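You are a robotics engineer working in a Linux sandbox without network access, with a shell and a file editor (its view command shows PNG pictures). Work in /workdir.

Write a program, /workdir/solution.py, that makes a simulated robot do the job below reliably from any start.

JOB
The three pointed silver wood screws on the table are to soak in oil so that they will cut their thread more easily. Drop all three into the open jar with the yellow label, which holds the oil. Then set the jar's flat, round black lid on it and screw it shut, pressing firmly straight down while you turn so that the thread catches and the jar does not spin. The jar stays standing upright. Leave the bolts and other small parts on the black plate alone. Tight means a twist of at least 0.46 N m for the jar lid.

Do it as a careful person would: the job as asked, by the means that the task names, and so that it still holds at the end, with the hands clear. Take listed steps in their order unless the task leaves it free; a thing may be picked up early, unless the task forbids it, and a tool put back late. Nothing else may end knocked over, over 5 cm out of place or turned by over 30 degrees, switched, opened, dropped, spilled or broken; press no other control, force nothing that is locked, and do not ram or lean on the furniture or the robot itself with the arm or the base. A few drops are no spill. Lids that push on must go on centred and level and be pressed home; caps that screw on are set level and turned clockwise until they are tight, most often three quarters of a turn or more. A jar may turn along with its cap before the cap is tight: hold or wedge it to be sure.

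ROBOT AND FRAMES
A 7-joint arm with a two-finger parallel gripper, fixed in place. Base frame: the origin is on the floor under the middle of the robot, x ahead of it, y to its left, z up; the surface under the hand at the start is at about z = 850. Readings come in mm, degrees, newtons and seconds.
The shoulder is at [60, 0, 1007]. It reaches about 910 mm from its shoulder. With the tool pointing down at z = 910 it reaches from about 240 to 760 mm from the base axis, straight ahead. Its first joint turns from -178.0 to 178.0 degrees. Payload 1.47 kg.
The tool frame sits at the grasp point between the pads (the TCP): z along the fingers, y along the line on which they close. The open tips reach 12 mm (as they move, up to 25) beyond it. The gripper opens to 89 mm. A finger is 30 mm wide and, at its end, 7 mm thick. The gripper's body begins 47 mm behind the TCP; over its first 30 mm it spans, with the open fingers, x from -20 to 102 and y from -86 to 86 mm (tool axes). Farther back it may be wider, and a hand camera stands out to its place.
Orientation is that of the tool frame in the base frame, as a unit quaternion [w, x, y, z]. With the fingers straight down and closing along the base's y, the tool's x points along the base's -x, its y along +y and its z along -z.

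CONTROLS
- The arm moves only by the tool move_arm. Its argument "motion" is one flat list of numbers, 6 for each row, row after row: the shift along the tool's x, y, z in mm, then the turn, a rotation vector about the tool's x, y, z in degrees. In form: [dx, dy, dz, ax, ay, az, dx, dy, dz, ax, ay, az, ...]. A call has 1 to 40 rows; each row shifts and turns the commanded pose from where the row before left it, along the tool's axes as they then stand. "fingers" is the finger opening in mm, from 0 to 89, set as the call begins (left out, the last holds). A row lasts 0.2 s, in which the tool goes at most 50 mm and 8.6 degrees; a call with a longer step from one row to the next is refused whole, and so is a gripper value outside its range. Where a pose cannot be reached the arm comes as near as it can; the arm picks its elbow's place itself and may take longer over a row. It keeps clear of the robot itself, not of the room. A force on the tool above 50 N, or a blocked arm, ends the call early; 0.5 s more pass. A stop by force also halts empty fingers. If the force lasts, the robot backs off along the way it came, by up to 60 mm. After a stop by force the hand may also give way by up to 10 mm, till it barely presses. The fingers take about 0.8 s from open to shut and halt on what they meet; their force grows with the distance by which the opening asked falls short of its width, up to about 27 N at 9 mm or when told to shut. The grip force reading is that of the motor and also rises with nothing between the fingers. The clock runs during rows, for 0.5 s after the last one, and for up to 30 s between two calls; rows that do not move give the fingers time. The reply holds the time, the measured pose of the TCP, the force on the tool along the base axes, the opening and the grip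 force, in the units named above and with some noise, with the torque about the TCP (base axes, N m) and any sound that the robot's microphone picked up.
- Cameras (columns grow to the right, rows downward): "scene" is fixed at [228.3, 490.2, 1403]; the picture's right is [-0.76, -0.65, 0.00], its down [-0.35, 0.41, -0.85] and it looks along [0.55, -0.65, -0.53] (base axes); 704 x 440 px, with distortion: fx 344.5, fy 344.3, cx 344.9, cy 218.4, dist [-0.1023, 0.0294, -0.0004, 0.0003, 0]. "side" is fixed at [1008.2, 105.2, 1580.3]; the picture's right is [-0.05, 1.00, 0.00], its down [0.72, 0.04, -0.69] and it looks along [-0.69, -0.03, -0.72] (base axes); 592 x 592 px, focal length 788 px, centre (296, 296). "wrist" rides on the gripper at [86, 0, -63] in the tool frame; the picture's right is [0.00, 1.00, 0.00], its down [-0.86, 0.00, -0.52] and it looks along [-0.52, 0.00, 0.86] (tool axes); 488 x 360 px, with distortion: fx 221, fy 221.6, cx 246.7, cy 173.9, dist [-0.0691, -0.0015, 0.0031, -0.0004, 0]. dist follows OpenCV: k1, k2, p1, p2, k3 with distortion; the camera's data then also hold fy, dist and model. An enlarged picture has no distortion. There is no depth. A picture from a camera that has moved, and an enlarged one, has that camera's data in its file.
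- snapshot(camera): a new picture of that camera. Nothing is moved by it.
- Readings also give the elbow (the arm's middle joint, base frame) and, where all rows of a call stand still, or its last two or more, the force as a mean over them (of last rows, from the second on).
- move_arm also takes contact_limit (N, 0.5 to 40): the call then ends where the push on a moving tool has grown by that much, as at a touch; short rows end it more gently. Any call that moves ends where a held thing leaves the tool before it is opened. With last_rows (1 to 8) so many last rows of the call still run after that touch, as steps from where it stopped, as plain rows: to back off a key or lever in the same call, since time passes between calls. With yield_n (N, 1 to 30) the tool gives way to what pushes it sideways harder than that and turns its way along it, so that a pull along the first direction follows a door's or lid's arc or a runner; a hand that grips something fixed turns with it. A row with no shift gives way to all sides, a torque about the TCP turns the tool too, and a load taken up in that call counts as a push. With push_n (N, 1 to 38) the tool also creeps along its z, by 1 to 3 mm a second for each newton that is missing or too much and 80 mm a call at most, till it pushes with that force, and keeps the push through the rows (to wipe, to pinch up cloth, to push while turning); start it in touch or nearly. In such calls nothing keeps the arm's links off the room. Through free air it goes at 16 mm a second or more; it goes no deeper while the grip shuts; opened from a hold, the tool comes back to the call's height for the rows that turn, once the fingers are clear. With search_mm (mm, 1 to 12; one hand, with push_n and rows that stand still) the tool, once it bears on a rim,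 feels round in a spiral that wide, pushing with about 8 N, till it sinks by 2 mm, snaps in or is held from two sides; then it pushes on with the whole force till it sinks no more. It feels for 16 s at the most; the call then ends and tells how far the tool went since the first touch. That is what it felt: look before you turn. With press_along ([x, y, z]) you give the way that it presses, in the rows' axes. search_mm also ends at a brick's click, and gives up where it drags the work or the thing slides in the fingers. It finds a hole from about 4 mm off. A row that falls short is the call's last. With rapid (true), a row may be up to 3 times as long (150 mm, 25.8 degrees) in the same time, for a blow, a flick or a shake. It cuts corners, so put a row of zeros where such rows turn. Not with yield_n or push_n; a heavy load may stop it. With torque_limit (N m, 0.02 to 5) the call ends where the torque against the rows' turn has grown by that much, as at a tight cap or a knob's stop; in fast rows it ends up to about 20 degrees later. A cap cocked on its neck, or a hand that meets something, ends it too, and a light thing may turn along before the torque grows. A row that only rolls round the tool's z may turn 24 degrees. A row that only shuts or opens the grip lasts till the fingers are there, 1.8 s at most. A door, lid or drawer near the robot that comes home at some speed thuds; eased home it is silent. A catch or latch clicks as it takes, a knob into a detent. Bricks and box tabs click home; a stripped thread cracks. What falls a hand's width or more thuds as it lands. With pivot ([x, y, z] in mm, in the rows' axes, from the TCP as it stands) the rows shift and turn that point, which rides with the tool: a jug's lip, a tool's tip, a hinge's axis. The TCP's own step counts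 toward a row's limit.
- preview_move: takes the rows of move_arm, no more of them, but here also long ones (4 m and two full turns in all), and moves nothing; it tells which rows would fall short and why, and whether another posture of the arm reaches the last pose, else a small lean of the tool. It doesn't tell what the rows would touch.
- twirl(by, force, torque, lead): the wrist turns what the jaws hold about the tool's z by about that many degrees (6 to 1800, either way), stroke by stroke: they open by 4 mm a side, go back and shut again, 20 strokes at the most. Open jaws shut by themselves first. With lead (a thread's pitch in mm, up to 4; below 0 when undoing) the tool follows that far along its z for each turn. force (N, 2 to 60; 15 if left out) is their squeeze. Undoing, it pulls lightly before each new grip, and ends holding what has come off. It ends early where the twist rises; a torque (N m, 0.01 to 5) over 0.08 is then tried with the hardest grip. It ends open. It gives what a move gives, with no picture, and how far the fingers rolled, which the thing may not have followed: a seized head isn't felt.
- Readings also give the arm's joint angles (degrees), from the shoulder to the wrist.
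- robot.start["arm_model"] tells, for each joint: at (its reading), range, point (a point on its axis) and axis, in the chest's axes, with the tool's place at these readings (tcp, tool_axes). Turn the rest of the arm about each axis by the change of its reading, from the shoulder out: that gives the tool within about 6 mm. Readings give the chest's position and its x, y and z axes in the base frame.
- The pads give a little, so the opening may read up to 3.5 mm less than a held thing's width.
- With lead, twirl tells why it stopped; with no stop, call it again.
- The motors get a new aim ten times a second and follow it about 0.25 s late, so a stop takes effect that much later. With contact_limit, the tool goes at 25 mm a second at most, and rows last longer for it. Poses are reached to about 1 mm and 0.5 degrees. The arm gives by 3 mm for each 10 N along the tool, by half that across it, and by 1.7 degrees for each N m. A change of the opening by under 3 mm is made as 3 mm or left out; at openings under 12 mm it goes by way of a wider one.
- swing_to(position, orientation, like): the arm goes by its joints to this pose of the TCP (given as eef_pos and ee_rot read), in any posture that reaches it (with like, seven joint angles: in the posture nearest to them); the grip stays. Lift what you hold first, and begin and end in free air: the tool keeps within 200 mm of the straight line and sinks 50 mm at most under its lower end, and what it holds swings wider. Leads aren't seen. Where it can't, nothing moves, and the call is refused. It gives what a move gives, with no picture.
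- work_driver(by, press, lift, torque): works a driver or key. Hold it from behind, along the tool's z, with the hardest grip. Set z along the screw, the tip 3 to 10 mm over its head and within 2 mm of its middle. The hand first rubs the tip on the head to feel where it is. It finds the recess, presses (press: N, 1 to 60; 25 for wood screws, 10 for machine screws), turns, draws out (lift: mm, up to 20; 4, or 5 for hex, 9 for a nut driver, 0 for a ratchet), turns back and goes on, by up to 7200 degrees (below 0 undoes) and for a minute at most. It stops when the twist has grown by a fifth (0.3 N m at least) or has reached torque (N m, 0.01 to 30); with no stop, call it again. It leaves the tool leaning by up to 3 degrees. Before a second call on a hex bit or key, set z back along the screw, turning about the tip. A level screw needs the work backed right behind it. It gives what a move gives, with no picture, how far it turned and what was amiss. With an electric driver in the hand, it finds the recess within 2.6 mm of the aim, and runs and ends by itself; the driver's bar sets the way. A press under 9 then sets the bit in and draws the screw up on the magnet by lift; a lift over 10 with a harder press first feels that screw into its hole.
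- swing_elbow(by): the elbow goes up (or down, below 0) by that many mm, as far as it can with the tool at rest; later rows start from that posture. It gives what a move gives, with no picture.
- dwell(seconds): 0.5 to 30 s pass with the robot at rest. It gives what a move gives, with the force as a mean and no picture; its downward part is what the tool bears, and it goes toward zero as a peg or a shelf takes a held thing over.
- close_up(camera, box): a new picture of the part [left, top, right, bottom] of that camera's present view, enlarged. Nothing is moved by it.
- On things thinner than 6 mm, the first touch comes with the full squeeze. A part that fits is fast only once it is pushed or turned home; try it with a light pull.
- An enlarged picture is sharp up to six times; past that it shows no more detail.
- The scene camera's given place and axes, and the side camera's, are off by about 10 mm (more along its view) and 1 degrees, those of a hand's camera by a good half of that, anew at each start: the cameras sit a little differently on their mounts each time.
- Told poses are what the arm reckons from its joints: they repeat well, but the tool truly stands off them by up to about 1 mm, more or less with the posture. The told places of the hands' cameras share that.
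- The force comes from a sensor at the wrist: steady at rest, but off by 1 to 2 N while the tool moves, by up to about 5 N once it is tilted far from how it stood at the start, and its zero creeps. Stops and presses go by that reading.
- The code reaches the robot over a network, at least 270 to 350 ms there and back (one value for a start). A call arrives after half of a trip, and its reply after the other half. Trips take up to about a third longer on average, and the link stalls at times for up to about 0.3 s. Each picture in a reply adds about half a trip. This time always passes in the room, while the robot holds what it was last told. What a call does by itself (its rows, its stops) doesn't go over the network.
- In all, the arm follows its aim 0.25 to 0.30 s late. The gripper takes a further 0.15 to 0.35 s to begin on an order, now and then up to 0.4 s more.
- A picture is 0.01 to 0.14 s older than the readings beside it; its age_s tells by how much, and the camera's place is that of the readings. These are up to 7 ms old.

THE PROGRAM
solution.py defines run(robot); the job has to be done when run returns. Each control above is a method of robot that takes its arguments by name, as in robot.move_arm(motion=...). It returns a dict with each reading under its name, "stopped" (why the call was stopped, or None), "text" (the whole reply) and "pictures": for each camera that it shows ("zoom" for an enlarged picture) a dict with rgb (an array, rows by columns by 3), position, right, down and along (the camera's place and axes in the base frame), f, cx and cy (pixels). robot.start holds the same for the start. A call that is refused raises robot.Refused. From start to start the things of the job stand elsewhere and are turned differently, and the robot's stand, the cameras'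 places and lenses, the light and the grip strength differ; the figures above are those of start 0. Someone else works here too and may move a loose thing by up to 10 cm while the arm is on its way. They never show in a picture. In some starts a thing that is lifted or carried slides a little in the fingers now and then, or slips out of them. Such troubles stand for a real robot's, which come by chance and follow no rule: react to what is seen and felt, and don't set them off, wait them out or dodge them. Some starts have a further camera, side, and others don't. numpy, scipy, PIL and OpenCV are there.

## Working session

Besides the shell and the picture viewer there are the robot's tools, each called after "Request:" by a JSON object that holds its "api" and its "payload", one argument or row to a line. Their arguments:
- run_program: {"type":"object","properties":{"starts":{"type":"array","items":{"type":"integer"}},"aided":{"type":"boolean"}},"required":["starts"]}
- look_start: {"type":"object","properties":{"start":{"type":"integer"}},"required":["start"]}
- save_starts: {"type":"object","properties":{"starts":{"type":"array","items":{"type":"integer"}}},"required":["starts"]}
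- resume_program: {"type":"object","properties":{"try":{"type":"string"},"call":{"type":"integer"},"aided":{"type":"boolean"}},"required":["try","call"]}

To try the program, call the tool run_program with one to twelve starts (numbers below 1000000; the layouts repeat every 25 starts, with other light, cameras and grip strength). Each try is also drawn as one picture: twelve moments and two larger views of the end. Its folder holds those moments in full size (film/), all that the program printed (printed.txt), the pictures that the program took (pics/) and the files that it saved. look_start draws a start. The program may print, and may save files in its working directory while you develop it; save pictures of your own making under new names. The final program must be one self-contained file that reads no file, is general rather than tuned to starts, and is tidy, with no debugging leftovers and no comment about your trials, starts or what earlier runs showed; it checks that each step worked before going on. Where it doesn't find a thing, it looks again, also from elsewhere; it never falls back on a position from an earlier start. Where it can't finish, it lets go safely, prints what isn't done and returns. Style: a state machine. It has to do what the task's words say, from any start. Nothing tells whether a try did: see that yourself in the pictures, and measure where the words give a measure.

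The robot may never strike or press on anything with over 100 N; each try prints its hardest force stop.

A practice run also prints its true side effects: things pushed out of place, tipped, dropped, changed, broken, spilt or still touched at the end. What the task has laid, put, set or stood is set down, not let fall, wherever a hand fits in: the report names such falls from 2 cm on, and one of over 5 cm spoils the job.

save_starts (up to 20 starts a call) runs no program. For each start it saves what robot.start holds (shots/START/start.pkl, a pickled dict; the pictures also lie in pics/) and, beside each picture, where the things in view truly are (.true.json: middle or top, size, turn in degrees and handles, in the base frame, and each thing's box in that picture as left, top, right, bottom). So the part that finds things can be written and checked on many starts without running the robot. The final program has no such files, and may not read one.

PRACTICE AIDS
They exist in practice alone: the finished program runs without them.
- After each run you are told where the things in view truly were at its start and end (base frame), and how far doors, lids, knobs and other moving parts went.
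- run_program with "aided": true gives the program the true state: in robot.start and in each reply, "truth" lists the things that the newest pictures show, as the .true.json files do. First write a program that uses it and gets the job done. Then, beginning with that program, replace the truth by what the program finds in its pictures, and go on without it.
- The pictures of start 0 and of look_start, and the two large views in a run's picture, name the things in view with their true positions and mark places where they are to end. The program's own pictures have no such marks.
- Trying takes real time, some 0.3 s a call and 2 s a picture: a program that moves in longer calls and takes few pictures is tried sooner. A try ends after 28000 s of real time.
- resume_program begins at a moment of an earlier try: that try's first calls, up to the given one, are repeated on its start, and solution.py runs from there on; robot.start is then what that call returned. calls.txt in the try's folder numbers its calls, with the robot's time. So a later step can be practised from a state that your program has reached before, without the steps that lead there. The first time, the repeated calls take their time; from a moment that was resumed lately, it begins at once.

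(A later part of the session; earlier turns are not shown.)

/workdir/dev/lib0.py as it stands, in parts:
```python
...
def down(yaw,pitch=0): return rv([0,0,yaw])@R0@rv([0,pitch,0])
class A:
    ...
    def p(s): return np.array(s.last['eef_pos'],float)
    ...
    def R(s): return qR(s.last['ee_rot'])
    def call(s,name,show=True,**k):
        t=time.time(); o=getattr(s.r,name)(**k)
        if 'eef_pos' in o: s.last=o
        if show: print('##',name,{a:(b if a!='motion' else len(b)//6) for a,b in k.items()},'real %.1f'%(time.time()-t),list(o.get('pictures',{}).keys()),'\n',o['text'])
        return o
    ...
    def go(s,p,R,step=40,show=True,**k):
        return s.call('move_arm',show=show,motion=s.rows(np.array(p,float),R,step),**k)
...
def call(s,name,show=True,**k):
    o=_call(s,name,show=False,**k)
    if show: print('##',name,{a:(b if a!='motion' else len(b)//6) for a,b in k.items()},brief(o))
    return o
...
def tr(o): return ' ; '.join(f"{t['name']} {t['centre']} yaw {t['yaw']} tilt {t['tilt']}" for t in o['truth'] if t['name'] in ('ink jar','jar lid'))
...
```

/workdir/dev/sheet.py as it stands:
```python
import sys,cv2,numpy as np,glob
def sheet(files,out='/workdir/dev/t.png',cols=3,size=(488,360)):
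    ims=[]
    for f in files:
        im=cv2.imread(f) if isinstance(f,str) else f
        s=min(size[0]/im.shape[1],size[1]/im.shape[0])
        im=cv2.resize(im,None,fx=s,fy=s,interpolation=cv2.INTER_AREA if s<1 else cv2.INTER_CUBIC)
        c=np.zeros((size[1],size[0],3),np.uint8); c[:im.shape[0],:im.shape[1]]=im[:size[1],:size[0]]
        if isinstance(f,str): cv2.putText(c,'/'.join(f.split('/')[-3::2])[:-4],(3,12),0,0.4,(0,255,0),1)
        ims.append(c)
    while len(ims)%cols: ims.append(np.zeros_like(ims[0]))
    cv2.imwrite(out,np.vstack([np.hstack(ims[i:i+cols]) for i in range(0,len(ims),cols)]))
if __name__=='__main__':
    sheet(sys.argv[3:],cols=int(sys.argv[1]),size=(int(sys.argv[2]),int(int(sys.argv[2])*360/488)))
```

View /workdir/dev/t.png

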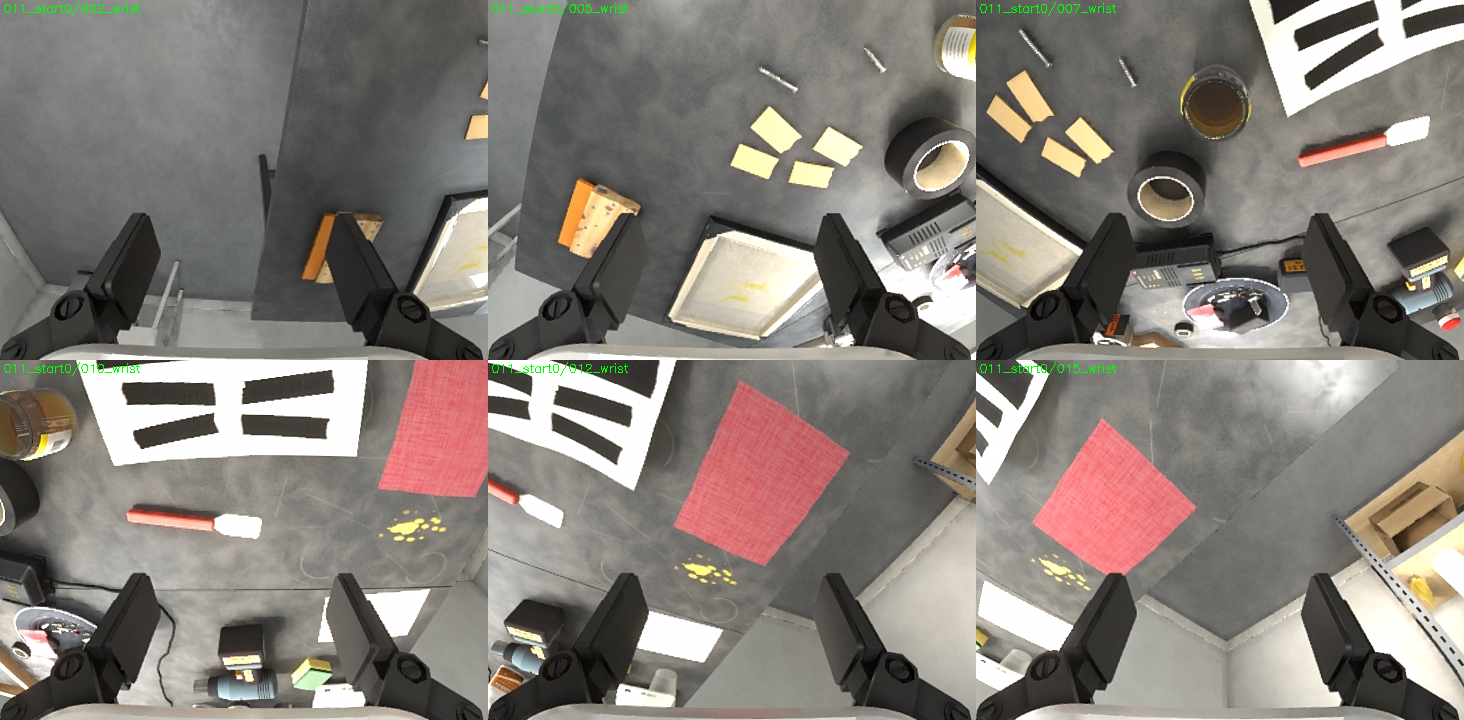

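```bash
cd /workdir; cat > solution.py <<'E'
exec(open('/workdir/dev/lib0.py').read())
def run(robot):
    a=A(robot)
    def see(): 
        o=a.call('snapshot',show=False,camera='wrist'); print('     ',tr(o),[(t['name'][:6],t['centre'],t.get('yaw')) for t in o['truth'] if t['name'][:4] in ('fabr','card')])
    a.call('move_arm',motion=[0,0,-4,0,0,0],show=False)
    a.go([604,194,1030],down(0),step=15,show=False); a.call('dwell',seconds=2)
    for xy,yaw in (((230,564),190),((687,-51),110)):
        a.go([500,300,1030],down(yaw),show=False,step=25)
        a.go([*xy,1030],down(yaw),show=False,step=25)
        a.go([*xy,965],down(yaw),step=15,show=False)
        a.go([*xy,945],down(yaw),step=2,contact_limit=6)
        a.call('move_arm',motion=[0]*30,push_n=18)
        for i in range(2):
            a.call('move_arm',motion=[0,0,0,0,0,4]*6,push_n=18,torque_limit=0.55); see()
        a.call('move_arm',motion=[0,0,-4,0,0,0],show=False)
        a.go([*xy,1030],a.R,step=15,show=False)
E
```

```text
(no output)
```

Request:
{"api": "resume_program", "payload": {
  "try": "006_start0",
  "call": 86,
  "aided": true
}}

```text
start 0: the program crashed; ended at 160 s after 7 calls; force stops 0; side effects: ink yellow was pushed out of place; ink yellow/cap is still touched; picture: runs/012_start0/film.png
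truly, at the start (base frame, mm): wood screw middle [618.0, -42.0, 854.0], turned -128.0 degrees; ink jar middle [604.0, 194.0, 895.0], turned 85.0 degrees; wood screw middle [448.0, 118.0, 854.0], turned 28.0 degrees; wood screw middle [612.0, 78.0, 854.0], turned -138.0 degrees; jar lid middle [368.0, 127.0, 857.0], turned -45.0 degrees
truly, at the end (base frame, mm): ink jar middle [594.0, 204.0, 969.0], turned 17.0 degrees; jar lid middle [595.0, 204.0, 1010.0], turned -77.0 degrees; cloth tape roll middle [757.0, 170.0, 874.0], turned -45.0 degrees; short tape strip middle [478.0, 295.0, 855.0], its own corners [[432.0, 327.0, 851.0], [505.0, 247.0, 866.0], [523.0, 263.0, 863.0], [450.0, 343.0, 852.0]], 100% lying open; short tape strip middle [508.0, 324.0, 852.0], its own corners [[456.0, 347.0, 852.0], [545.0, 283.0, 860.0], [559.0, 302.0, 857.0], [470.0, 366.0, 852.0]], 100% lying open; ink spatula middle [590.0, 421.0, 857.0], turned 127.0 degrees; release paper middle [424.0, 333.0, 859.0], its own corners [[254.0, 375.0, 863.0], [478.0, 172.0, 893.0], [595.0, 291.0, 862.0], [372.0, 494.0, 887.0]], 100% lying open; cardboard spacer middle [727.0, 37.0, 852.0], turned -37.0 degrees; long tape strip middle [391.0, 300.0, 857.0], its own corners [[273.0, 377.0, 860.0], [476.0, 192.0, 883.0], [509.0, 225.0, 874.0], [306.0, 411.0, 864.0]], 100% lying open; cardboard spacer middle [769.0, -2.0, 852.0], turned -20.0 degrees; cardboard spacer middle [687.0, -51.0, 852.0], turned -51.0 degrees; short tape strip middle [410.0, 416.0, 856.0], its own corners [[364.0, 447.0, 868.0], [438.0, 368.0, 851.0], [456.0, 385.0, 851.0], [382.0, 462.0, 871.0]], 100% lying open; short tape strip middle [380.0, 387.0, 854.0], its own corners [[329.0, 411.0, 861.0], [416.0, 344.0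, 852.0], [430.0, 363.0, 851.0], [345.0, 429.0, 865.0]], 100% lying open; battery charger middle [924.0, 220.0, 879.0], turned -59.0 degrees; cardboard spacer middle [730.0, -87.0, 852.0], turned -33.0 degrees; battery pack middle [873.0, 471.0, 874.0], turned -65.0 degrees
## dwell {'seconds': 2} t=155.0 p=[603.0, 195.2, 1024.4] yaw=0.1 lean=[-0.5, 0.2] F=[0.2, -0.6, -2.9] T=[0.09, 0.01, -0.01] w=68.4 mF: [0.16, -0.52, -2.87]
Traceback (most recent call last):
  File "solution.py", line 12, in run
    a.go([*xy,945],down(yaw),step=2,contact_limit=6)
    ~~~~^^^^^^^^^^^^^^^^^^^^^^^^^^^^^^^^^^^^^^^^^^^^
  File "<string>", line 29, in go
  File "<string>", line 38, in call
  File "<string>", line 16, in call
Refused: motion must be a list of 6 to 240 entries
```

```bash
cd /workdir; head -6 $(ls -d runs/* | tail -1)/printed.txt | cut -c1-280
```

```text
## dwell {'seconds': 2} t=155.0 p=[603.0, 195.2, 1024.4] yaw=0.1 lean=[-0.5, 0.2] F=[0.2, -0.6, -2.9] T=[0.09, 0.01, -0.01] w=68.4 mF: [0.16, -0.52, -2.87]
Traceback (most recent call last):
```

```bash
cd /workdir
cat > solution.py <<'E'
exec(open('/workdir/dev/lib0.py').read())
def run(robot):
    a=A(robot)
    def see(): 
        o=a.call('snapshot',show=False,camera='wrist'); print('     ',tr(o),[(t['name'][:6],t['centre'],t.get('yaw')) for t in o['truth'] if t['name'][:4] in ('fabr','card')])
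    a.call('move_arm',motion=[0,0,-4,0,0,0],show=False)
    a.go([604,194,1030],down(0),step=15,show=False)
    for xy,yaw in (((230,564),150),((687,-51),100)):
        a.go([500,300,1030],down(100),show=False,step=25)
        a.go([*xy,1030],down(yaw),show=False,step=25)
        a.go([*xy,965],down(yaw),step=15,show=False)
        a.go([*xy,945],down(yaw),step=2,contact_limit=6)
        a.call('move_arm',motion=[0]*30,push_n=16)
        for i in range(2):
            a.call('move_arm',motion=[0,0,0,0,0,4]*6,push_n=16,torque_limit=0.55); see()
        a.call('move_arm',motion=[0,0,-4,0,0,0],show=False)
        a.go([*xy,1030],a.R,step=15,show=False)
E
```

```text
(no output)
```

Request:
{"api": "resume_program", "payload": {
  "try": "006_start0",
  "call": 86,
  "aided": true
}}

```text
start 0: the program ran to its end; ended at 201 s after 24 calls; force stops 0; side effects: ink yellow was pushed out of place; ink yellow/cap is still touched; picture: runs/013_start0/film.png
truly, at the start (base frame, mm): wood screw middle [618.0, -42.0, 854.0], turned -128.0 degrees; ink jar middle [604.0, 194.0, 895.0], turned 85.0 degrees; wood screw middle [448.0, 118.0, 854.0], turned 28.0 degrees; wood screw middle [612.0, 78.0, 854.0], turned -138.0 degrees; jar lid middle [368.0, 127.0, 857.0], turned -45.0 degrees
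truly, at the end (base frame, mm): ink jar middle [686.0, -50.0, 967.0], turned 81.0 degrees; jar lid middle [686.0, -50.0, 1009.0], turned -13.0 degrees; cardboard spacer middle [688.0, -50.0, 852.0], turned -57.0 degrees; cardboard spacer middle [730.0, -87.0, 852.0], turned -33.0 degrees; cardboard spacer middle [769.0, -2.0, 852.0], turned -20.0 degrees; cardboard spacer middle [727.0, 37.0, 852.0], turned -37.0 degrees; cloth tape roll middle [757.0, 170.0, 874.0], turned -45.0 degrees; battery charger middle [924.0, 220.0, 879.0], turned -59.0 degrees; squeegee middle [809.0, -393.0, 861.0], turned -45.0 degrees; short tape strip middle [478.0, 295.0, 855.0], its own corners [[432.0, 327.0, 851.0], [505.0, 247.0, 866.0], [523.0, 263.0, 863.0], [450.0, 343.0, 852.0]], 100% lying open; printing screen middle [1077.0, -157.0, 859.0], turned -32.0 degrees; short tape strip middle [508.0, 324.0, 852.0], its own corners [[456.0, 347.0, 852.0], [545.0, 283.0, 860.0], [559.0, 302.0, 857.0], [470.0, 366.0, 852.0]], 100% lying open
## move_arm {'motion': 11, 'contact_limit': 6} t=165.5 p=[230.4, 564.1, 951.9] yaw=150.0 lean=[-0.1, -0.1] F=[0.1, 0.0, -1.2] T=[0.01, 0.03, -0.01] w=68.4 | stopped in row 11: the force on the tool changed by as much as was asked
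## move_arm {'motion': 5, 'push_n': 16} t=167.6 p=[230.4, 564.0, 951.4] yaw=150.0 lean=[0.1, 0.2] F=[-1.6, -1.5, 13.2] T=[-0.07, 0.08, -0.01] w=68.4 mF: [-1.36, -1.15, 9.79] 
## move_arm {'motion': 6, 'push_n': 16, 'torque_limit': 0.55} t=169.8 p=[230.7, 564.1, 951.4] yaw=126.3 lean=[0.3, 0.4] F=[0.8, -0.5, 12.7] T=[-0.07, 0.0, 0.05] w=68.4
      ink jar [231.0, 564.0, 896.0] yaw 155.0 tilt 0 ; jar lid [231.0, 564.0, 937.0] yaw 61.0 tilt 0 [('fabric', [230.0, 563.0, 851.0], None)]
## move_arm {'motion': 6, 'push_n': 16, 'torque_limit': 0.55} t=172.8 p=[231.5, 564.6, 951.6] yaw=102.1 lean=[0.3, 0.6] F=[0.7, -0.5, 13.7] T=[-0.12, 0.03, 0.04] w=68.4
      ink jar [232.0, 564.0, 896.0] yaw 131.0 tilt 0 ; jar lid [232.0, 564.0, 937.0] yaw 37.0 tilt 0 [('fabric', [230.0, 563.0, 851.0], None)]
## move_arm {'motion': 11, 'contact_limit': 6} t=190.3 p=[687.5, -51.6, 955.0] yaw=99.9 lean=[-0.2, -0.0] F=[0.1, 0.1, -1.4] T=[0.03, -0.04, 0.0] w=68.4 | stopped in row 9: the force on the tool changed by as much as was asked
## move_arm {'motion': 5, 'push_n': 16} t=192.2 p=[687.1, -52.3, 954.5] yaw=99.9 lean=[0.2, -0.1] F=[0.1, 0.5, 12.1] T=[0.09, 0.08, 0.0] w=68.4 mF: [-0.25, 0.62, 9.44] 
## move_arm {'motion': 6, 'push_n': 16, 'torque_limit': 0.55} t=194.4 p=[687.3, -52.7, 954.5] yaw=76.2 lean=[0.1, -0.3] F=[-1.3, -0.8, 12.9] T=[0.07, 0.09, 0.06] w=68.4
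      ink jar [688.0, -53.0, 899.0] yaw 105.0 tilt 0 ; jar lid [688.0, -53.0, 940.0] yaw 11.0 tilt 0 [('cardbo', [688.0, -51.0, 852.0], -54.0), ('cardbo', [730.0, -87.0, 852.0], -33.0), ('cardbo', [769.0, -2.0, 852.0], -20.0), ('cardbo', [727.0, 37.0, 852.0], -37.0)]
## move_arm {'motion': 6, 'push_n': 16, 'torque_limit': 0.55} t=197.2 p=[687.4, -52.8, 954.5] yaw=52.0 lean=[0.2, -0.4] F=[0.3, -1.1, 12.9] T=[0.07, 0.0, 0.02] w=68.4
      ink jar [687.0, -53.0, 899.0] yaw 81.0 tilt 0 ; jar lid [687.0, -53.0, 940.0] yaw -13.0 tilt 0 [('cardbo', [688.0, -51.0, 852.0], -57.0), ('cardbo', [730.0, -87.0, 852.0], -33.0), ('cardbo', [769.0, -2.0, 852.0], -20.0), ('cardbo', [727.0, 37.0, 852.0], -37.0)]
```

```bash
cd /workdir; head -6 $(ls -d runs/* | tail -1)/printed.txt | cut -c1-280
```

```text
## move_arm {'motion': 11, 'contact_limit': 6} t=165.5 p=[230.4, 564.1, 951.9] yaw=150.0 lean=[-0.1, -0.1] F=[0.1, 0.0, -1.2] T=[0.01, 0.03, -0.01] w=68.4 | stopped in row 11: the force on the tool changed by as much as was asked
## move_arm {'motion': 5, 'push_n': 16} t=167.6 p=[230.4, 564.0, 951.4] yaw=150.0 lean=[0.1, 0.2] F=[-1.6, -1.5, 13.2] T=[-0.07, 0.08, -0.01] w=68.4 mF: [-1.36, -1.15, 9.79] 
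## move_arm {'motion': 6, 'push_n': 16, 'torque_limit': 0.55} t=169.8 p=[230.7, 564.1, 951.4] yaw=126.3 lean=[0.3, 0.4] F=[0.8, -0.5, 12.7] T=[-0.07, 0.0, 0.05] w=68.4
      ink jar [231.0, 564.0, 896.0] yaw 155.0 tilt 0 ; jar lid [231.0, 564.0, 937.0] yaw 61.0 tilt 0 [('fabric', [230.0, 563.0, 851.0], None)]
## move_arm {'motion': 6, 'push_n': 16, 'torque_limit': 0.55} t=172.8 p=[231.5, 564.6, 951.6] yaw=102.1 lean=[0.3, 0.6] F=[0.7, -0.5, 13.7] T=[-0.12, 0.03, 0.04] w=68.4
      ink jar [232.0, 564.0, 896.0] yaw 131.0 tilt 0 ; jar lid [232.0, 564.0, 937.0] yaw 37.0 tilt 0 [('fabric', [230.0, 563.0, 851.0], None)]
```

```bash
cd /workdir
cat > solution.py <<'E'
exec(open('/workdir/dev/lib0.py').read())
def run(robot):
    a=A(robot)
    def rel():
        o=a.call('snapshot',show=False,camera='wrist'); d={t['name']:t for t in o['truth']}
        return d['ink jar']['centre'][:2],(d['jar lid']['yaw']-d['ink jar']['yaw']+180)%360-180
    a.call('move_arm',motion=[0,0,-4,0,0,0],show=False)
    a.call('move_arm',motion=[0]*6,fingers=89,show=False)
    a.go([604,194,1000],down(0),show=False)
    a.go([604,194,1000],down(150),fingers=28,show=False)
    a.go([604,194,1000],down(300),show=False)
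    a.go([604,194,960],down(300),step=5,contact_limit=3,show=False)
    a.call('move_arm',motion=[0]*60,push_n=30)
    def trim(F,g=0.8):
        o=a.call('dwell',seconds=0.6,show=False); R=a.R; f=np.array(o['mean force'])
        d=np.r_[g*(np.array([604,194])-a.p[:2]),-np.clip((F-f[2])*0.3,-3,3)]
        w=g*np.degrees(np.cross(R[:,2],[0,0,-1]))
        return list(R.T@d)+list(R.T@w)
    for F in (36,42,46,46):
        a.call('move_arm',motion=trim(F)+[0,0,0,0,0,3]*3)
    print(rel())
    for lim in (0.25,0.33,0.38,0.42,0.46,0.5):
        a.call('move_arm',motion=trim(46.5,0.5),show=False)
        o=a.call('dwell',seconds=4,show=False); print('T0',o['ft_torque'][2],end=' ')
        o=a.call('move_arm',motion=[0,0,0,0,0,5]*7,torque_limit=lim); print('   ',rel())
E
```

```text
(no output)
```

Request:
{"api": "resume_program", "payload": {
  "try": "006_start0",
  "call": 86,
  "aided": true
}}

```text
start 0: the program ran to its end; ended at 250 s after 46 calls; force stops 0; side effects: ink yellow/cap is still touched; picture: runs/014_start0/film.png
truly, at the start (base frame, mm): wood screw middle [618.0, -42.0, 854.0], turned -128.0 degrees; ink jar middle [604.0, 194.0, 895.0], turned 85.0 degrees; wood screw middle [448.0, 118.0, 854.0], turned 28.0 degrees; wood screw middle [612.0, 78.0, 854.0], turned -138.0 degrees; jar lid middle [368.0, 127.0, 857.0], turned -45.0 degrees
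truly, at the end (base frame, mm): ink jar middle [607.0, 192.0, 895.0], turned -172.0 degrees; jar lid middle [607.0, 192.0, 936.0], turned 86.0 degrees; cloth tape roll middle [757.0, 170.0, 874.0], turned -45.0 degrees; short tape strip middle [478.0, 295.0, 855.0], its own corners [[432.0, 327.0, 851.0], [505.0, 247.0, 866.0], [523.0, 263.0, 863.0], [450.0, 343.0, 852.0]], 100% lying open; short tape strip middle [508.0, 324.0, 852.0], its own corners [[456.0, 347.0, 852.0], [545.0, 283.0, 860.0], [559.0, 302.0, 857.0], [470.0, 366.0, 852.0]], 100% lying open; cardboard spacer middle [727.0, 37.0, 852.0], turned -37.0 degrees; ink spatula middle [590.0, 421.0, 857.0], turned 127.0 degrees; release paper middle [424.0, 333.0, 859.0], its own corners [[254.0, 375.0, 863.0], [478.0, 172.0, 893.0], [595.0, 291.0, 862.0], [372.0, 494.0, 887.0]], 100% lying open; long tape strip middle [391.0, 300.0, 857.0], its own corners [[273.0, 377.0, 860.0], [476.0, 192.0, 883.0], [509.0, 225.0, 874.0], [306.0, 411.0, 864.0]], 100% lying open; cardboard spacer middle [769.0, -2.0, 852.0], turned -20.0 degrees; cardboard spacer middle [687.0, -51.0, 852.0], turned -51.0 degrees; short tape strip middle [410.0, 416.0, 856.0], its own corners [[364.0, 447.0, 868.0], [438.0, 368.0, 851.0], [456.0, 385.0, 851.0], [382.0, 462.0, 871.0]], 100% lying open; short tape strip middle [380.0, 387.0, 854.0], its own corners [[329.0, 411.0, 861.0], [416.0, 344.0, 852.0], [430.0, 363.0, 851.0], [345.0, 429.0, 865.0]], 100% lying open; cardboard spacer middle [730.0, -87.0, 852.0], turned -33.0 degrees; battery charger middle [924.0, 220.0, 879.0], turned -59.0 degrees; battery pack middle [873.0, 471.0, 874.0], turned -65.0 degrees
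## move_arm {'motion': 10, 'push_n': 30} t=169.2 p=[606.5, 193.6, 967.8] yaw=-60.3 lean=[0.7, 0.3] F=[-8.2, -2.5, 30.7] T=[-0.06, 0.49, -0.03] w=32.5 mF: [-7.1, -1.86, 26.2] 
## move_arm {'motion': 4} t=173.4 p=[606.5, 193.9, 968.7] yaw=-69.0 lean=[0.7, 0.2] F=[-4.5, -1.9, 33.9] T=[0.03, 0.25, 0.22] w=22.4
## move_arm {'motion': 4} t=177.5 p=[606.2, 194.3, 966.8] yaw=-77.9 lean=[0.7, 0.2] F=[-0.7, -0.6, 35.0] T=[-0.08, -0.02, 0.23] w=34.0
## move_arm {'motion': 4} t=181.5 p=[606.2, 194.1, 966.3] yaw=-86.6 lean=[0.4, 0.3] F=[2.5, 0.5, 36.5] T=[-0.03, -0.08, 0.15] w=35.2
## move_arm {'motion': 4} t=185.3 p=[604.9, 193.1, 968.0] yaw=-95.9 lean=[0.2, 0.2] F=[-0.2, -0.8, 43.0] T=[-0.08, -0.04, 0.24] w=26.8
([607.0, 194.0], -101.0)
T0 0.02 ## move_arm {'motion': 7, 'torque_limit': 0.25} t=195.4 p=[605.2, 194.3, 969.4] yaw=-98.8 lean=[0.2, 0.1] F=[-0.9, -0.2, 4.4] T=[-0.02, 0.11, 0.03] w=18.0 | stopped in row 2: the torque grew by the amount asked; the commanded pose is now the measured one
    ([606.0, 196.0], -101.0)
T0 -0.01 ## move_arm {'motion': 7, 'torque_limit': 0.33} t=206.0 p=[605.8, 194.0, 968.9] yaw=-133.5 lean=[0.1, 0.0] F=[-0.6, -0.6, 8.4] T=[0.02, 0.08, 0.07] w=28.4
    ([606.0, 196.0], -102.0)
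T0 0.01 ## move_arm {'motion': 7, 'torque_limit': 0.38} t=217.1 p=[605.2, 193.1, 967.5] yaw=-168.6 lean=[0.4, -0.1] F=[-0.9, 0.1, 12.6] T=[0.0, 0.05, 0.0] w=32.8
    ([606.0, 195.0], -102.0)
T0 0.0 ## move_arm {'motion': 7, 'torque_limit': 0.42} t=227.6 p=[605.0, 193.7, 968.9] yaw=156.3 lean=[0.6, -0.1] F=[0.1, -0.6, 15.9] T=[0.01, 0.11, 0.14] w=24.4
    ([607.0, 194.0], -102.0)
T0 0.0 ## move_arm {'motion': 7, 'torque_limit': 0.46} t=238.2 p=[605.0, 193.5, 968.8] yaw=121.7 lean=[0.6, 0.3] F=[-0.4, 0.5, 20.0] T=[-0.01, 0.0, 0.17] w=24.4
    ([607.0, 194.0], -102.0)
T0 0.01 ## move_arm {'motion': 7, 'torque_limit': 0.5} t=249.5 p=[604.9, 193.6, 968.9] yaw=86.5 lean=[0.7, -0.1] F=[0.1, 0.4, 24.1] T=[0.03, -0.05, 0.24] w=24.8
    ([607.0, 192.0], -102.0)
```

```bash
cd /workdir; head -8 $(ls -d runs/* | tail -1)/printed.txt | cut -c1-280
```

```text
## move_arm {'motion': 10, 'push_n': 30} t=169.2 p=[606.5, 193.6, 967.8] yaw=-60.3 lean=[0.7, 0.3] F=[-8.2, -2.5, 30.7] T=[-0.06, 0.49, -0.03] w=32.5 mF: [-7.1, -1.86, 26.2] 
## move_arm {'motion': 4} t=173.4 p=[606.5, 193.9, 968.7] yaw=-69.0 lean=[0.7, 0.2] F=[-4.5, -1.9, 33.9] T=[0.03, 0.25, 0.22] w=22.4
## move_arm {'motion': 4} t=177.5 p=[606.2, 194.3, 966.8] yaw=-77.9 lean=[0.7, 0.2] F=[-0.7, -0.6, 35.0] T=[-0.08, -0.02, 0.23] w=34.0
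## move_arm {'motion': 4} t=181.5 p=[606.2, 194.1, 966.3] yaw=-86.6 lean=[0.4, 0.3] F=[2.5, 0.5, 36.5] T=[-0.03, -0.08, 0.15] w=35.2
## move_arm {'motion': 4} t=185.3 p=[604.9, 193.1, 968.0] yaw=-95.9 lean=[0.2, 0.2] F=[-0.2, -0.8, 43.0] T=[-0.08, -0.04, 0.24] w=26.8
([607.0, 194.0], -101.0)
T0 0.02 ## move_arm {'motion': 7, 'torque_limit': 0.25} t=195.4 p=[605.2, 194.3, 969.4] yaw=-98.8 lean=[0.2, 0.1] F=[-0.9, -0.2, 4.4] T=[-0.02, 0.11, 0.03] w=18.0 | stopped in row 2: the torque grew by the amount asked; the commanded pose is now the measured one
    ([606.0, 196.0], -101.0)
```

```bash
cd /workdir; cat > solution.py <<'E'
exec(open('/workdir/dev/lib0.py').read())
def run(robot):
    a=A(robot)
    def rel():
        o=a.call('snapshot',show=False,camera='wrist'); d={t['name']:t for t in o['truth']}
        return d['ink jar']['centre'][:2],(d['jar lid']['yaw']-d['ink jar']['yaw']+180)%360-180
    a.call('move_arm',motion=[0,0,-4,0,0,0],show=False)
    a.call('move_arm',motion=[0]*6,fingers=89,show=False)
    a.go([604,194,1000],down(0),show=False)
    a.go([604,194,1000],down(150),fingers=22,show=False)
    a.go([604,194,1000],down(300),show=False)
    a.go([604,194,960],down(300),step=5,contact_limit=3,show=False)
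    a.call('move_arm',motion=[0]*60,push_n=36,show=False)
    def trim(F,g=0.8):
        o=a.call('dwell',seconds=0.6,show=False); R=a.R; f=np.array(o['mean force'])
        d=np.r_[g*(np.array([604,194])-a.p[:2]),-np.clip((F-f[2])*0.25,-3,3)]
        w=g*np.degrees(np.cross(R[:,2],[0,0,-1]))
        return list(R.T@d)+list(R.T@w)
    for F in (40,44,46):
        a.call('move_arm',motion=trim(F)+[0,0,0,0,0,3]*3,show=False)
    for lim in (0.54,0.5,0.46,0.43,0.4,0.37,0.34):
        a.call('move_arm',motion=trim(47,0.5),show=False)
        o=a.call('dwell',seconds=4,show=False); print('T0',o['ft_torque'][2],o['mean force'][2],end=' ')
        o=a.call('move_arm',motion=[0,0,0,0,0,5]*8,torque_limit=lim); print('   ',rel())
        if o['stopped']: break
E
```

```text
(no output)
```

Request:
{"api": "resume_program", "payload": {
  "try": "006_start0",
  "call": 86,
  "aided": true
}}

```text
start 0: the program ran to its end; ended at 238 s after 38 calls; force stops 0; side effects: ink yellow/cap is still touched; picture: runs/015_start0/film.png
truly, at the start (base frame, mm): wood screw middle [618.0, -42.0, 854.0], turned -128.0 degrees; ink jar middle [604.0, 194.0, 895.0], turned 85.0 degrees; wood screw middle [448.0, 118.0, 854.0], turned 28.0 degrees; wood screw middle [612.0, 78.0, 854.0], turned -138.0 degrees; jar lid middle [368.0, 127.0, 857.0], turned -45.0 degrees
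truly, at the end (base frame, mm): ink jar middle [602.0, 193.0, 895.0], turned -146.0 degrees; jar lid middle [602.0, 193.0, 936.0], turned 112.0 degrees; cloth tape roll middle [757.0, 170.0, 874.0], turned -45.0 degrees; short tape strip middle [478.0, 295.0, 855.0], its own corners [[432.0, 327.0, 851.0], [505.0, 247.0, 866.0], [523.0, 263.0, 863.0], [450.0, 343.0, 852.0]], 100% lying open; short tape strip middle [508.0, 324.0, 852.0], its own corners [[456.0, 347.0, 852.0], [545.0, 283.0, 860.0], [559.0, 302.0, 857.0], [470.0, 366.0, 852.0]], 100% lying open; cardboard spacer middle [727.0, 37.0, 852.0], turned -37.0 degrees; ink spatula middle [590.0, 421.0, 857.0], turned 127.0 degrees; release paper middle [424.0, 333.0, 859.0], its own corners [[254.0, 375.0, 863.0], [478.0, 172.0, 893.0], [595.0, 291.0, 862.0], [372.0, 494.0, 887.0]], 100% lying open; long tape strip middle [391.0, 300.0, 857.0], its own corners [[273.0, 377.0, 860.0], [476.0, 192.0, 883.0], [509.0, 225.0, 874.0], [306.0, 411.0, 864.0]], 100% lying open; cardboard spacer middle [687.0, -51.0, 852.0], turned -51.0 degrees; short tape strip middle [410.0, 416.0, 856.0], its own corners [[364.0, 447.0, 868.0], [438.0, 368.0, 851.0], [456.0, 385.0, 851.0], [382.0, 462.0, 871.0]], 100% lying open; short tape strip middle [380.0, 387.0, 854.0], its own corners [[329.0, 411.0, 861.0], [416.0, 344.0, 852.0], [430.0, 363.0, 851.0], [345.0, 429.0, 865.0]], 100% lying open; cardboard spacer middle [730.0, -87.0, 852.0], turned -33.0 degrees; battery charger middle [924.0, 220.0, 879.0], turned -59.0 degrees; battery pack middle [873.0, 471.0, 874.0], turned -65.0 degrees; bolt middle [989.0, 377.0, 860.0], turned -22.0 degrees
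T0 0.03 43.13 ## move_arm {'motion': 8, 'torque_limit': 0.54} t=190.0 p=[604.0, 194.1, 968.3] yaw=-126.1 lean=[0.1, -0.2] F=[-0.3, 0.9, 45.4] T=[0.02, 0.02, 0.44] w=20.8
    ([607.0, 193.0], -103.0)
T0 0.03 45.73 ## move_arm {'motion': 8, 'torque_limit': 0.5} t=201.3 p=[604.1, 193.4, 968.2] yaw=-166.3 lean=[0.1, -0.2] F=[0.5, -0.1, 45.6] T=[0.0, -0.03, 0.37] w=20.8
    ([605.0, 191.0], -102.0)
T0 0.03 45.7 ## move_arm {'motion': 8, 'torque_limit': 0.46} t=213.2 p=[603.2, 192.3, 968.3] yaw=154.1 lean=[-0.1, -0.4] F=[1.0, 0.3, 46.5] T=[-0.05, 0.08, 0.37] w=20.8
    ([603.0, 190.0], -103.0)
T0 0.04 46.49 ## move_arm {'motion': 8, 'torque_limit': 0.43} t=226.0 p=[602.9, 194.1, 968.3] yaw=113.6 lean=[0.1, -0.2] F=[-0.3, 0.6, 46.8] T=[0.09, 0.06, 0.3] w=20.0
    ([601.0, 192.0], -103.0)
T0 -0.03 20.22 ## move_arm {'motion': 8, 'torque_limit': 0.4} t=236.9 p=[601.6, 196.0, 954.6] yaw=100.7 lean=[-0.4, -0.1] F=[-3.6, 0.1, 13.8] T=[0.03, 0.07, -0.01] w=47.2 | stopped in row 3: the held thing left the tool; the commanded pose is now the measured one
    ([602.0, 193.0], -102.0)
```

```bash
cd /workdir
python3 dev/sheet.py 3 400 $(ls runs/015_start0/pics/*wrist.png | tail -3)
cat > solution.py <<'E'
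exec(open('/workdir/dev/lib0.py').read())
def run(robot):
    a=A(robot); a.go_=a.go
    def jar():
        o=a.call('snapshot',show=False,camera='wrist'); d={t['name']:t for t in o['truth']}
        return np.array(d['ink jar']['centre'][:2])
    a.call('move_arm',motion=[0,0,-4,0,0,0],show=False)
    a.call('move_arm',motion=[0]*6,fingers=89,show=False)
    a.go([604,194,1000],down(0),show=False)
    a.go([604,194,1000],down(150),fingers=20,show=False)
    for e,sp in (((0,0),5),((0,0),1.5),((0,0),20),((0,10),5),((12,0),5),((0,18),5)):
        lo,hi=0.2,0.44; log=[]
        for it in range(4):
            lim=(lo+hi)/2; c=np.r_[jar(),0]; R=down(150); p=c+R@[*e,0]
            a.go(p+[0,0,975],R,show=False)
            a.go(p+[0,0,964],R,step=4,contact_limit=3,show=False)
            a.call('move_arm',motion=[0]*48,push_n=30,show=False)
            R=a.R; d=np.r_[(p[:2]-a.p[:2])*2.2,0]; w=2.2*np.degrees(np.cross(R[:,2],[0,0,-1]))
            o=a.call('move_arm',motion=list(R.T@d)+list(R.T@w)+[0]*36,push_n=30,show=False); t0=o['ft_torque'][2]
            o=a.call('move_arm',motion=[0,0,0,0,0,sp]*int(min(30,max(4,50/sp))),push_n=30,torque_limit=lim-t0,pivot=[-e[0],-e[1],0],show=False)
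            hit='torque' in (o['stopped'] or '')
            log.append((round(lim,3),hit,o['wrist_force'][2],o['ft_torque'][2])+(('!',o['stopped'][:40]) if o['stopped'] and not hit else ()))
            if hit: lo=lim
            else: hi=lim
            a.call('move_arm',motion=[0,0,-18,0,0,0],show=False)
        print(e,sp,log)
E
```

```text
(no output)
```

View /workdir/dev/t.png

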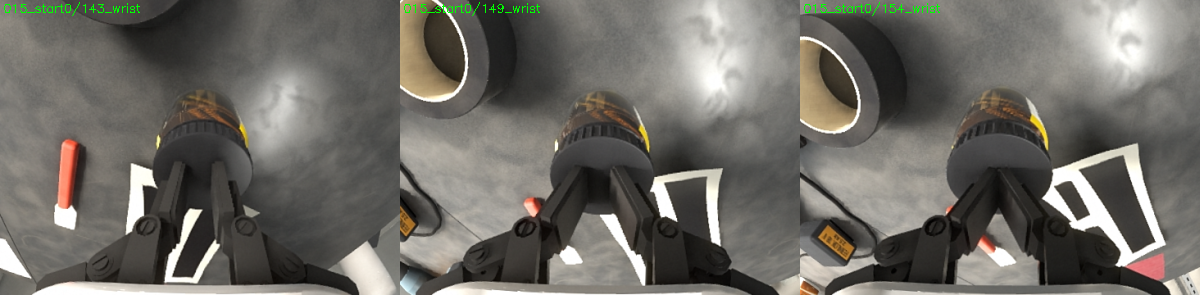

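Request:
{"api": "resume_program", "payload": {
  "try": "006_start0",
  "call": 86,
  "aided": true
}}

```text
start 0: the program ran to its end; ended at 519 s after 172 calls; force stops 0; side effects: none; picture: runs/016_start0/film.png
truly, at the start (base frame, mm): wood screw middle [618.0, -42.0, 854.0], turned -128.0 degrees; ink jar middle [604.0, 194.0, 895.0], turned 85.0 degrees; wood screw middle [448.0, 118.0, 854.0], turned 28.0 degrees; wood screw middle [612.0, 78.0, 854.0], turned -138.0 degrees; jar lid middle [368.0, 127.0, 857.0], turned -45.0 degrees
truly, at the end (base frame, mm): ink jar middle [628.0, 194.0, 895.0], turned -104.0 degrees; jar lid middle [628.0, 194.0, 936.0], turned 157.0 degrees; cloth tape roll middle [757.0, 170.0, 874.0], turned -45.0 degrees; short tape strip middle [478.0, 295.0, 855.0], its own corners [[432.0, 327.0, 851.0], [505.0, 247.0, 866.0], [523.0, 263.0, 863.0], [450.0, 343.0, 852.0]], 100% lying open; short tape strip middle [508.0, 324.0, 852.0], its own corners [[456.0, 347.0, 852.0], [545.0, 283.0, 860.0], [559.0, 302.0, 857.0], [470.0, 366.0, 852.0]], 100% lying open; cardboard spacer middle [727.0, 37.0, 852.0], turned -37.0 degrees; ink spatula middle [590.0, 421.0, 857.0], turned 127.0 degrees; release paper middle [424.0, 333.0, 859.0], its own corners [[254.0, 375.0, 863.0], [478.0, 172.0, 893.0], [595.0, 291.0, 862.0], [372.0, 494.0, 887.0]], 100% lying open; cardboard spacer middle [687.0, -51.0, 852.0], turned -51.0 degrees; long tape strip middle [391.0, 300.0, 857.0], its own corners [[273.0, 377.0, 860.0], [476.0, 192.0, 883.0], [509.0, 225.0, 874.0], [306.0, 411.0, 864.0]], 100% lying open; cardboard spacer middle [730.0, -87.0, 852.0], turned -33.0 degrees; battery charger middle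 [924.0, 220.0, 879.0], turned -59.0 degrees; short tape strip middle [410.0, 416.0, 856.0], its own corners [[364.0, 447.0, 868.0], [438.0, 368.0, 851.0], [456.0, 385.0, 851.0], [382.0, 462.0, 871.0]], 100% lying open; short tape strip middle [380.0, 387.0, 854.0], its own corners [[329.0, 411.0, 861.0], [416.0, 344.0, 852.0], [430.0, 363.0, 851.0], [345.0, 429.0, 865.0]], 100% lying open; battery pack middle [873.0, 471.0, 874.0], turned -65.0 degrees; bolt middle [989.0, 377.0, 860.0], turned -22.0 degrees
(0, 0) 5 [(0.32, False, 31.2, 0.24), (0.26, True, 2.0, 0.0), (0.29, False, 30.4, 0.24), (0.275, True, 1.7, 0.0)]
(0, 0) 1.5 [(0.32, False, 30.6, -0.01), (0.26, True, 2.6, 0.0), (0.29, True, 2.0, 0.02), (0.305, False, 22.4, 0.03)]
(0, 0) 20 [(0.32, False, 30.9, 0.3), (0.26, False, 30.4, 0.22), (0.23, True, 3.6, 0.01), (0.245, True, 2.4, 0.02)]
(0, 10) 5 [(0.32, False, 30.2, 0.24), (0.26, True, 2.0, 0.02), (0.29, False, 29.6, 0.21), (0.275, True, 2.6, 0.03)]
(12, 0) 5 [(0.32, False, 30.6, 0.25), (0.26, True, 1.8, 0.02), (0.29, False, 29.3, 0.28), (0.275, False, 30.0, 0.25)]
(0, 18) 5 [(0.32, False, 29.9, 0.21), (0.26, False, 30.4, 0.19), (0.23, False, 30.6, 0.2), (0.215, True, 2.1, 0.02)]
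```

```bash
cd /workdir
cat > solution.py <<'E'
exec(open('/workdir/dev/lib0.py').read())
def run(robot):
    a=A(robot); T=robot.start['truth']
    jar=np.array([t for t in T if t['name']=='ink jar'][0]['centre']); lid=np.array([t for t in T if t['name']=='jar lid'][0]['centre'])
    def rel():
        o=a.call('snapshot',show=False,camera='wrist'); d={t['name']:t for t in o['truth']}
        return np.array(d['ink jar']['centre'][:2]),(d['jar lid']['yaw']-d['ink jar']['yaw']+180)%360-180,d['jar lid']['centre'][2]
    g=lambda *x,**k:a.go(*x,show=False,**k)
    g([*lid[:2],1010],down(20)); g([*lid[:2],872],down(20)); g([*lid[:2],872],down(20))
    o=a.call('move_arm',motion=[0]*6,fingers=0,show=False); print('grip',o['gripper_force'])
    g([*lid[:2],1010],down(20)); g([*jar[:2],1010],down(150)); g([*jar[:2],1010],down(300)); g([*jar[:2],965],down(300)); g([*jar[:2],965],down(300))
    a.call('move_arm',motion=[0]*30,push_n=14,search_mm=4,show=False); print(rel(),end=' ')
    a.call('move_arm',motion=[0,0,0,0,0,10]*31,push_n=14,show=False); print(rel())
    a.call('move_arm',motion=[0,0,-4,0,0,0],show=False); a.call('move_arm',motion=[0]*6,fingers=89,show=False)
    g([*jar[:2],1000],down(0)); g([*jar[:2],1000],down(150),fingers=22)
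    for F,lims in ((30,(0.36,0.32,0.29,0.26,0.23)),(48.5,(0.5,0.47,0.45,0.43,0.41))):
      for lim in lims:
        c=np.r_[rel()[0],0]; R=down(150)
        g(c+[0,0,975],R); g(c+[0,0,964],R,step=4,contact_limit=3)
        a.call('move_arm',motion=[0]*42,push_n=min(F,36),show=False)
        R=a.R; d=np.r_[(c[:2]-a.p[:2])*2.2,0]; w=2.2*np.degrees(np.cross(R[:,2],[0,0,-1]))
        o=a.call('move_arm',motion=list(R.T@d)+list(R.T@w)+[0]*24,push_n=min(F,36),show=False)
        for i in range(2 if F>40 else 0): o=a.call('move_arm',motion=[0,0,float((F-o['wrist_force'][2])*0.24),0,0,0]+[0]*6,show=False)
        o=a.call('move_arm',motion=[0,0,0,0,0,2.5]*12,torque_limit=lim-o['ft_torque'][2],show=False)
        print(F,lim,o['wrist_force'][2],o['ft_torque'][2],(o['stopped'] or '')[:150],rel()[1])
        a.call('move_arm',motion=[0,0,-22,0,0,0],show=False)
        if 'torque' in (o['stopped'] or ''): break
E
```

```text
(no output)
```

Request:
{"api": "run_program", "payload": {
  "starts": [1,2,10],
  "aided": true
}}

```text
start 1: the program ran to its end; ended at 166 s after 81 calls; force stops 0; side effects: none; picture: runs/017_start1/film.png
truly, at the start (base frame, mm): wood screw middle [379.0, 233.0, 854.0], turned -140.0 degrees; ink jar middle [597.0, 197.0, 895.0], turned -100.0 degrees; wood screw middle [619.0, -14.0, 854.0], turned -93.0 degrees; wood screw middle [482.0, 66.0, 854.0], turned -122.0 degrees; jar lid middle [438.0, 198.0, 857.0], turned -45.0 degrees
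truly, at the end (base frame, mm): wood screw middle [379.0, 233.0, 854.0], turned -140.0 degrees; ink jar middle [618.0, 208.0, 895.0], turned 86.0 degrees; wood screw middle [619.0, -14.0, 854.0], turned -93.0 degrees; wood screw middle [482.0, 66.0, 854.0], turned -122.0 degrees; jar lid middle [618.0, 208.0, 936.0], turned 169.0 degrees; short tape strip middle [549.0, 365.0, 855.0], its own corners [[503.0, 398.0, 851.0], [576.0, 318.0, 866.0], [594.0, 334.0, 863.0], [521.0, 414.0, 852.0]], 100% lying open; short tape strip middle [578.0, 395.0, 852.0], its own corners [[527.0, 417.0, 852.0], [616.0, 354.0, 860.0], [630.0, 373.0, 857.0], [541.0, 437.0, 852.0]], 100% lying open; cloth tape roll middle [827.0, 240.0, 874.0], turned -45.0 degrees; cardboard spacer middle [798.0, 107.0, 852.0], turned -37.0 degrees; long tape strip middle [462.0, 371.0, 857.0], its own corners [[344.0, 447.0, 860.0], [547.0, 262.0, 883.0], [580.0, 295.0, 874.0], [377.0, 482.0, 864.0]], 100% lying open; release paper middle [495.0, 403.0, 859.0], its own corners [[324.0, 446.0, 863.0], [548.0, 243.0, 893.0], [666.0, 361.0, 862.0], [443.0, 565.0, 887.0]], 100% lying open; cardboard spacer middle [758.0, 20.0, 852.0], turned -51.0 degrees; cardboard spacer middle [839.0, 69.0, 852.0], turned -20.0 degrees; ink spatula middle [661.0, 491.0, 857.0], turned 127.0 degrees; cardboard spacer middle [801.0, -16.0, 852.0], turned -33.0 degrees; short tape strip middle [451.0, 457.0, 854.0], its own corners [[400.0, 481.0, 861.0], [486.0, 414.0, 852.0], [501.0, 433.0, 851.0], [415.0, 500.0, 865.0]], 100% lying open
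grip 27.5
(array([599., 200.]), -25.0, 939.0) (array([601., 198.]), 90.0, 936.0)
30 0.36 29.8 0.3  87.0
30 0.32 30.5 0.26  87.0
30 0.29 1.6 0.01 stopped in row 3: the torque grew by the amount asked; the commanded pose is now the measured one 87.0
48.5 0.5 43.3 0.39  84.0
48.5 0.47 40.5 0.36  84.0
48.5 0.45 40.4 0.4  83.0
48.5 0.43 3.5 0.01 stopped in row 4: the torque grew by the amount asked; the commanded pose is now the measured one 83.0

start 2: the program ran to its end; ended at 169 s after 81 calls; force stops 0; side effects: none; picture: runs/017_start2/film.png
truly, at the start (base frame, mm): wood screw middle [480.0, 2.0, 854.0], turned 35.0 degrees; ink jar middle [613.0, 18.0, 895.0], turned -14.0 degrees; wood screw middle [425.0, -129.0, 854.0], turned 2.0 degrees; wood screw middle [581.0, -122.0, 854.0], turned -148.0 degrees; cardboard spacer middle [687.0, -51.0, 852.0], turned -51.0 degrees; jar lid middle [368.0, 127.0, 857.0], turned -45.0 degrees; cardboard spacer middle [730.0, -87.0, 852.0], turned -33.0 degrees; cardboard spacer middle [727.0, 37.0, 852.0], turned -37.0 degrees
truly, at the end (base frame, mm): wood screw middle [480.0, 2.0, 854.0], turned 35.0 degrees; ink jar middle [620.0, 16.0, 895.0], turned 170.0 degrees; wood screw middle [425.0, -129.0, 854.0], turned 2.0 degrees; wood screw middle [581.0, -122.0, 854.0], turned -148.0 degrees; jar lid middle [620.0, 16.0, 936.0], turned 166.0 degrees; cardboard spacer middle [687.0, -51.0, 852.0], turned -51.0 degrees; cardboard spacer middle [727.0, 37.0, 852.0], turned -37.0 degrees; cardboard spacer middle [769.0, -2.0, 852.0], turned -20.0 degrees; cardboard spacer middle [730.0, -87.0, 852.0], turned -33.0 degrees; cloth tape roll middle [757.0, 170.0, 874.0], turned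 -45.0 degrees; short tape strip middle [478.0, 295.0, 855.0], its own corners [[432.0, 327.0, 851.0], [505.0, 247.0, 866.0], [523.0, 263.0, 863.0], [450.0, 343.0, 852.0]], 100% lying open; short tape strip middle [508.0, 324.0, 852.0], its own corners [[456.0, 347.0, 852.0], [545.0, 283.0, 860.0], [559.0, 302.0, 857.0], [470.0, 366.0, 852.0]], 100% lying open; battery charger middle [924.0, 220.0, 879.0], turned -59.0 degrees; long tape strip middle [391.0, 300.0, 857.0], its own corners [[273.0, 377.0, 860.0], [476.0, 192.0, 883.0], [509.0, 225.0, 874.0], [306.0, 411.0, 864.0]], 100% lying open; release paper middle [424.0, 333.0, 859.0], its own corners [[254.0, 375.0, 863.0], [478.0, 172.0, 893.0], [595.0, 291.0, 862.0], [372.0, 494.0, 887.0]], 100% lying open; ink spatula middle [590.0, 421.0, 857.0], turned 127.0 degrees
grip 22.3
(array([614.,  19.]), -115.0, 939.0) (array([614.,  18.]), 2.0, 936.0)
30 0.36 31.4 0.29  0.0
30 0.32 26.8 0.24  0.0
30 0.29 2.1 0.0 stopped in row 3: the torque grew by the amount asked; the commanded pose is now the measured one 0.0
48.5 0.5 41.2 0.27  -3.0
48.5 0.47 39.6 0.33  -4.0
48.5 0.45 40.8 0.34  -5.0
48.5 0.43 2.9 0.01 stopped in row 4: the torque grew by the amount asked; the commanded pose is now the measured one -4.0

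start 10: the program ran to its end; ended at 177 s after 83 calls; force stops 0; side effects: ink yellow/cap is still touched; picture: runs/017_start10/film.png
truly, at the start (base frame, mm): wood screw middle [464.0, -130.0, 854.0], turned 21.0 degrees; ink jar middle [641.0, 109.0, 895.0], turned -69.0 degrees; wood screw middle [646.0, -154.0, 854.0], turned 58.0 degrees; wood screw middle [673.0, -272.0, 854.0], turned 71.0 degrees; jar lid middle [368.0, 127.0, 857.0], turned -45.0 degrees
truly, at the end (base frame, mm): wood screw middle [464.0, -130.0, 854.0], turned 21.0 degrees; ink jar middle [654.0, 130.0, 895.0], turned -165.0 degrees; wood screw middle [646.0, -154.0, 854.0], turned 58.0 degrees; wood screw middle [673.0, -272.0, 854.0], turned 71.0 degrees; jar lid middle [654.0, 130.0, 936.0], turned -114.0 degrees; cloth tape roll middle [757.0, 170.0, 874.0], turned -45.0 degrees; cardboard spacer middle [727.0, 37.0, 852.0], turned -37.0 degrees; cardboard spacer middle [769.0, -2.0, 852.0], turned -20.0 degrees; cardboard spacer middle [687.0, -51.0, 852.0], turned -51.0 degrees; cardboard spacer middle [730.0, -87.0, 852.0], turned -33.0 degrees; short tape strip middle [478.0, 295.0, 855.0], its own corners [[432.0, 327.0, 851.0], [505.0, 247.0, 866.0], [523.0, 263.0, 863.0], [450.0, 343.0, 852.0]], 100% lying open; short tape strip middle [508.0, 324.0, 852.0], its own corners [[456.0, 347.0, 852.0], [545.0, 283.0, 860.0], [559.0, 302.0, 857.0], [470.0, 366.0, 852.0]], 100% lying open; battery charger middle [924.0, 220.0, 879.0], turned -59.0 degrees; ink spatula middle [590.0, 421.0, 857.0], turned 127.0 degrees; release paper middle [424.0, 333.0, 859.0], its own corners [[254.0, 375.0, 863.0], [478.0, 172.0, 893.0], [595.0, 291.0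, 862.0], [372.0, 494.0, 887.0]], 100% lying open; long tape strip middle [391.0, 300.0, 857.0], its own corners [[273.0, 377.0, 860.0], [476.0, 192.0, 883.0], [509.0, 225.0, 874.0], [306.0, 411.0, 864.0]], 100% lying open
grip 27.8
(array([641., 110.]), -59.0, 939.0) (array([642., 107.]), 69.0, 936.0)
30 0.36 30.3 0.26  56.0
30 0.32 2.9 0.0 stopped in row 5: the torque grew by the amount asked; the commanded pose is now the measured one 55.0
48.5 0.5 43.7 0.38  51.0
48.5 0.47 40.7 0.37  51.0
48.5 0.45 40.7 0.39  51.0
48.5 0.43 40.6 0.37  51.0
48.5 0.41 40.1 0.32  50.0
```

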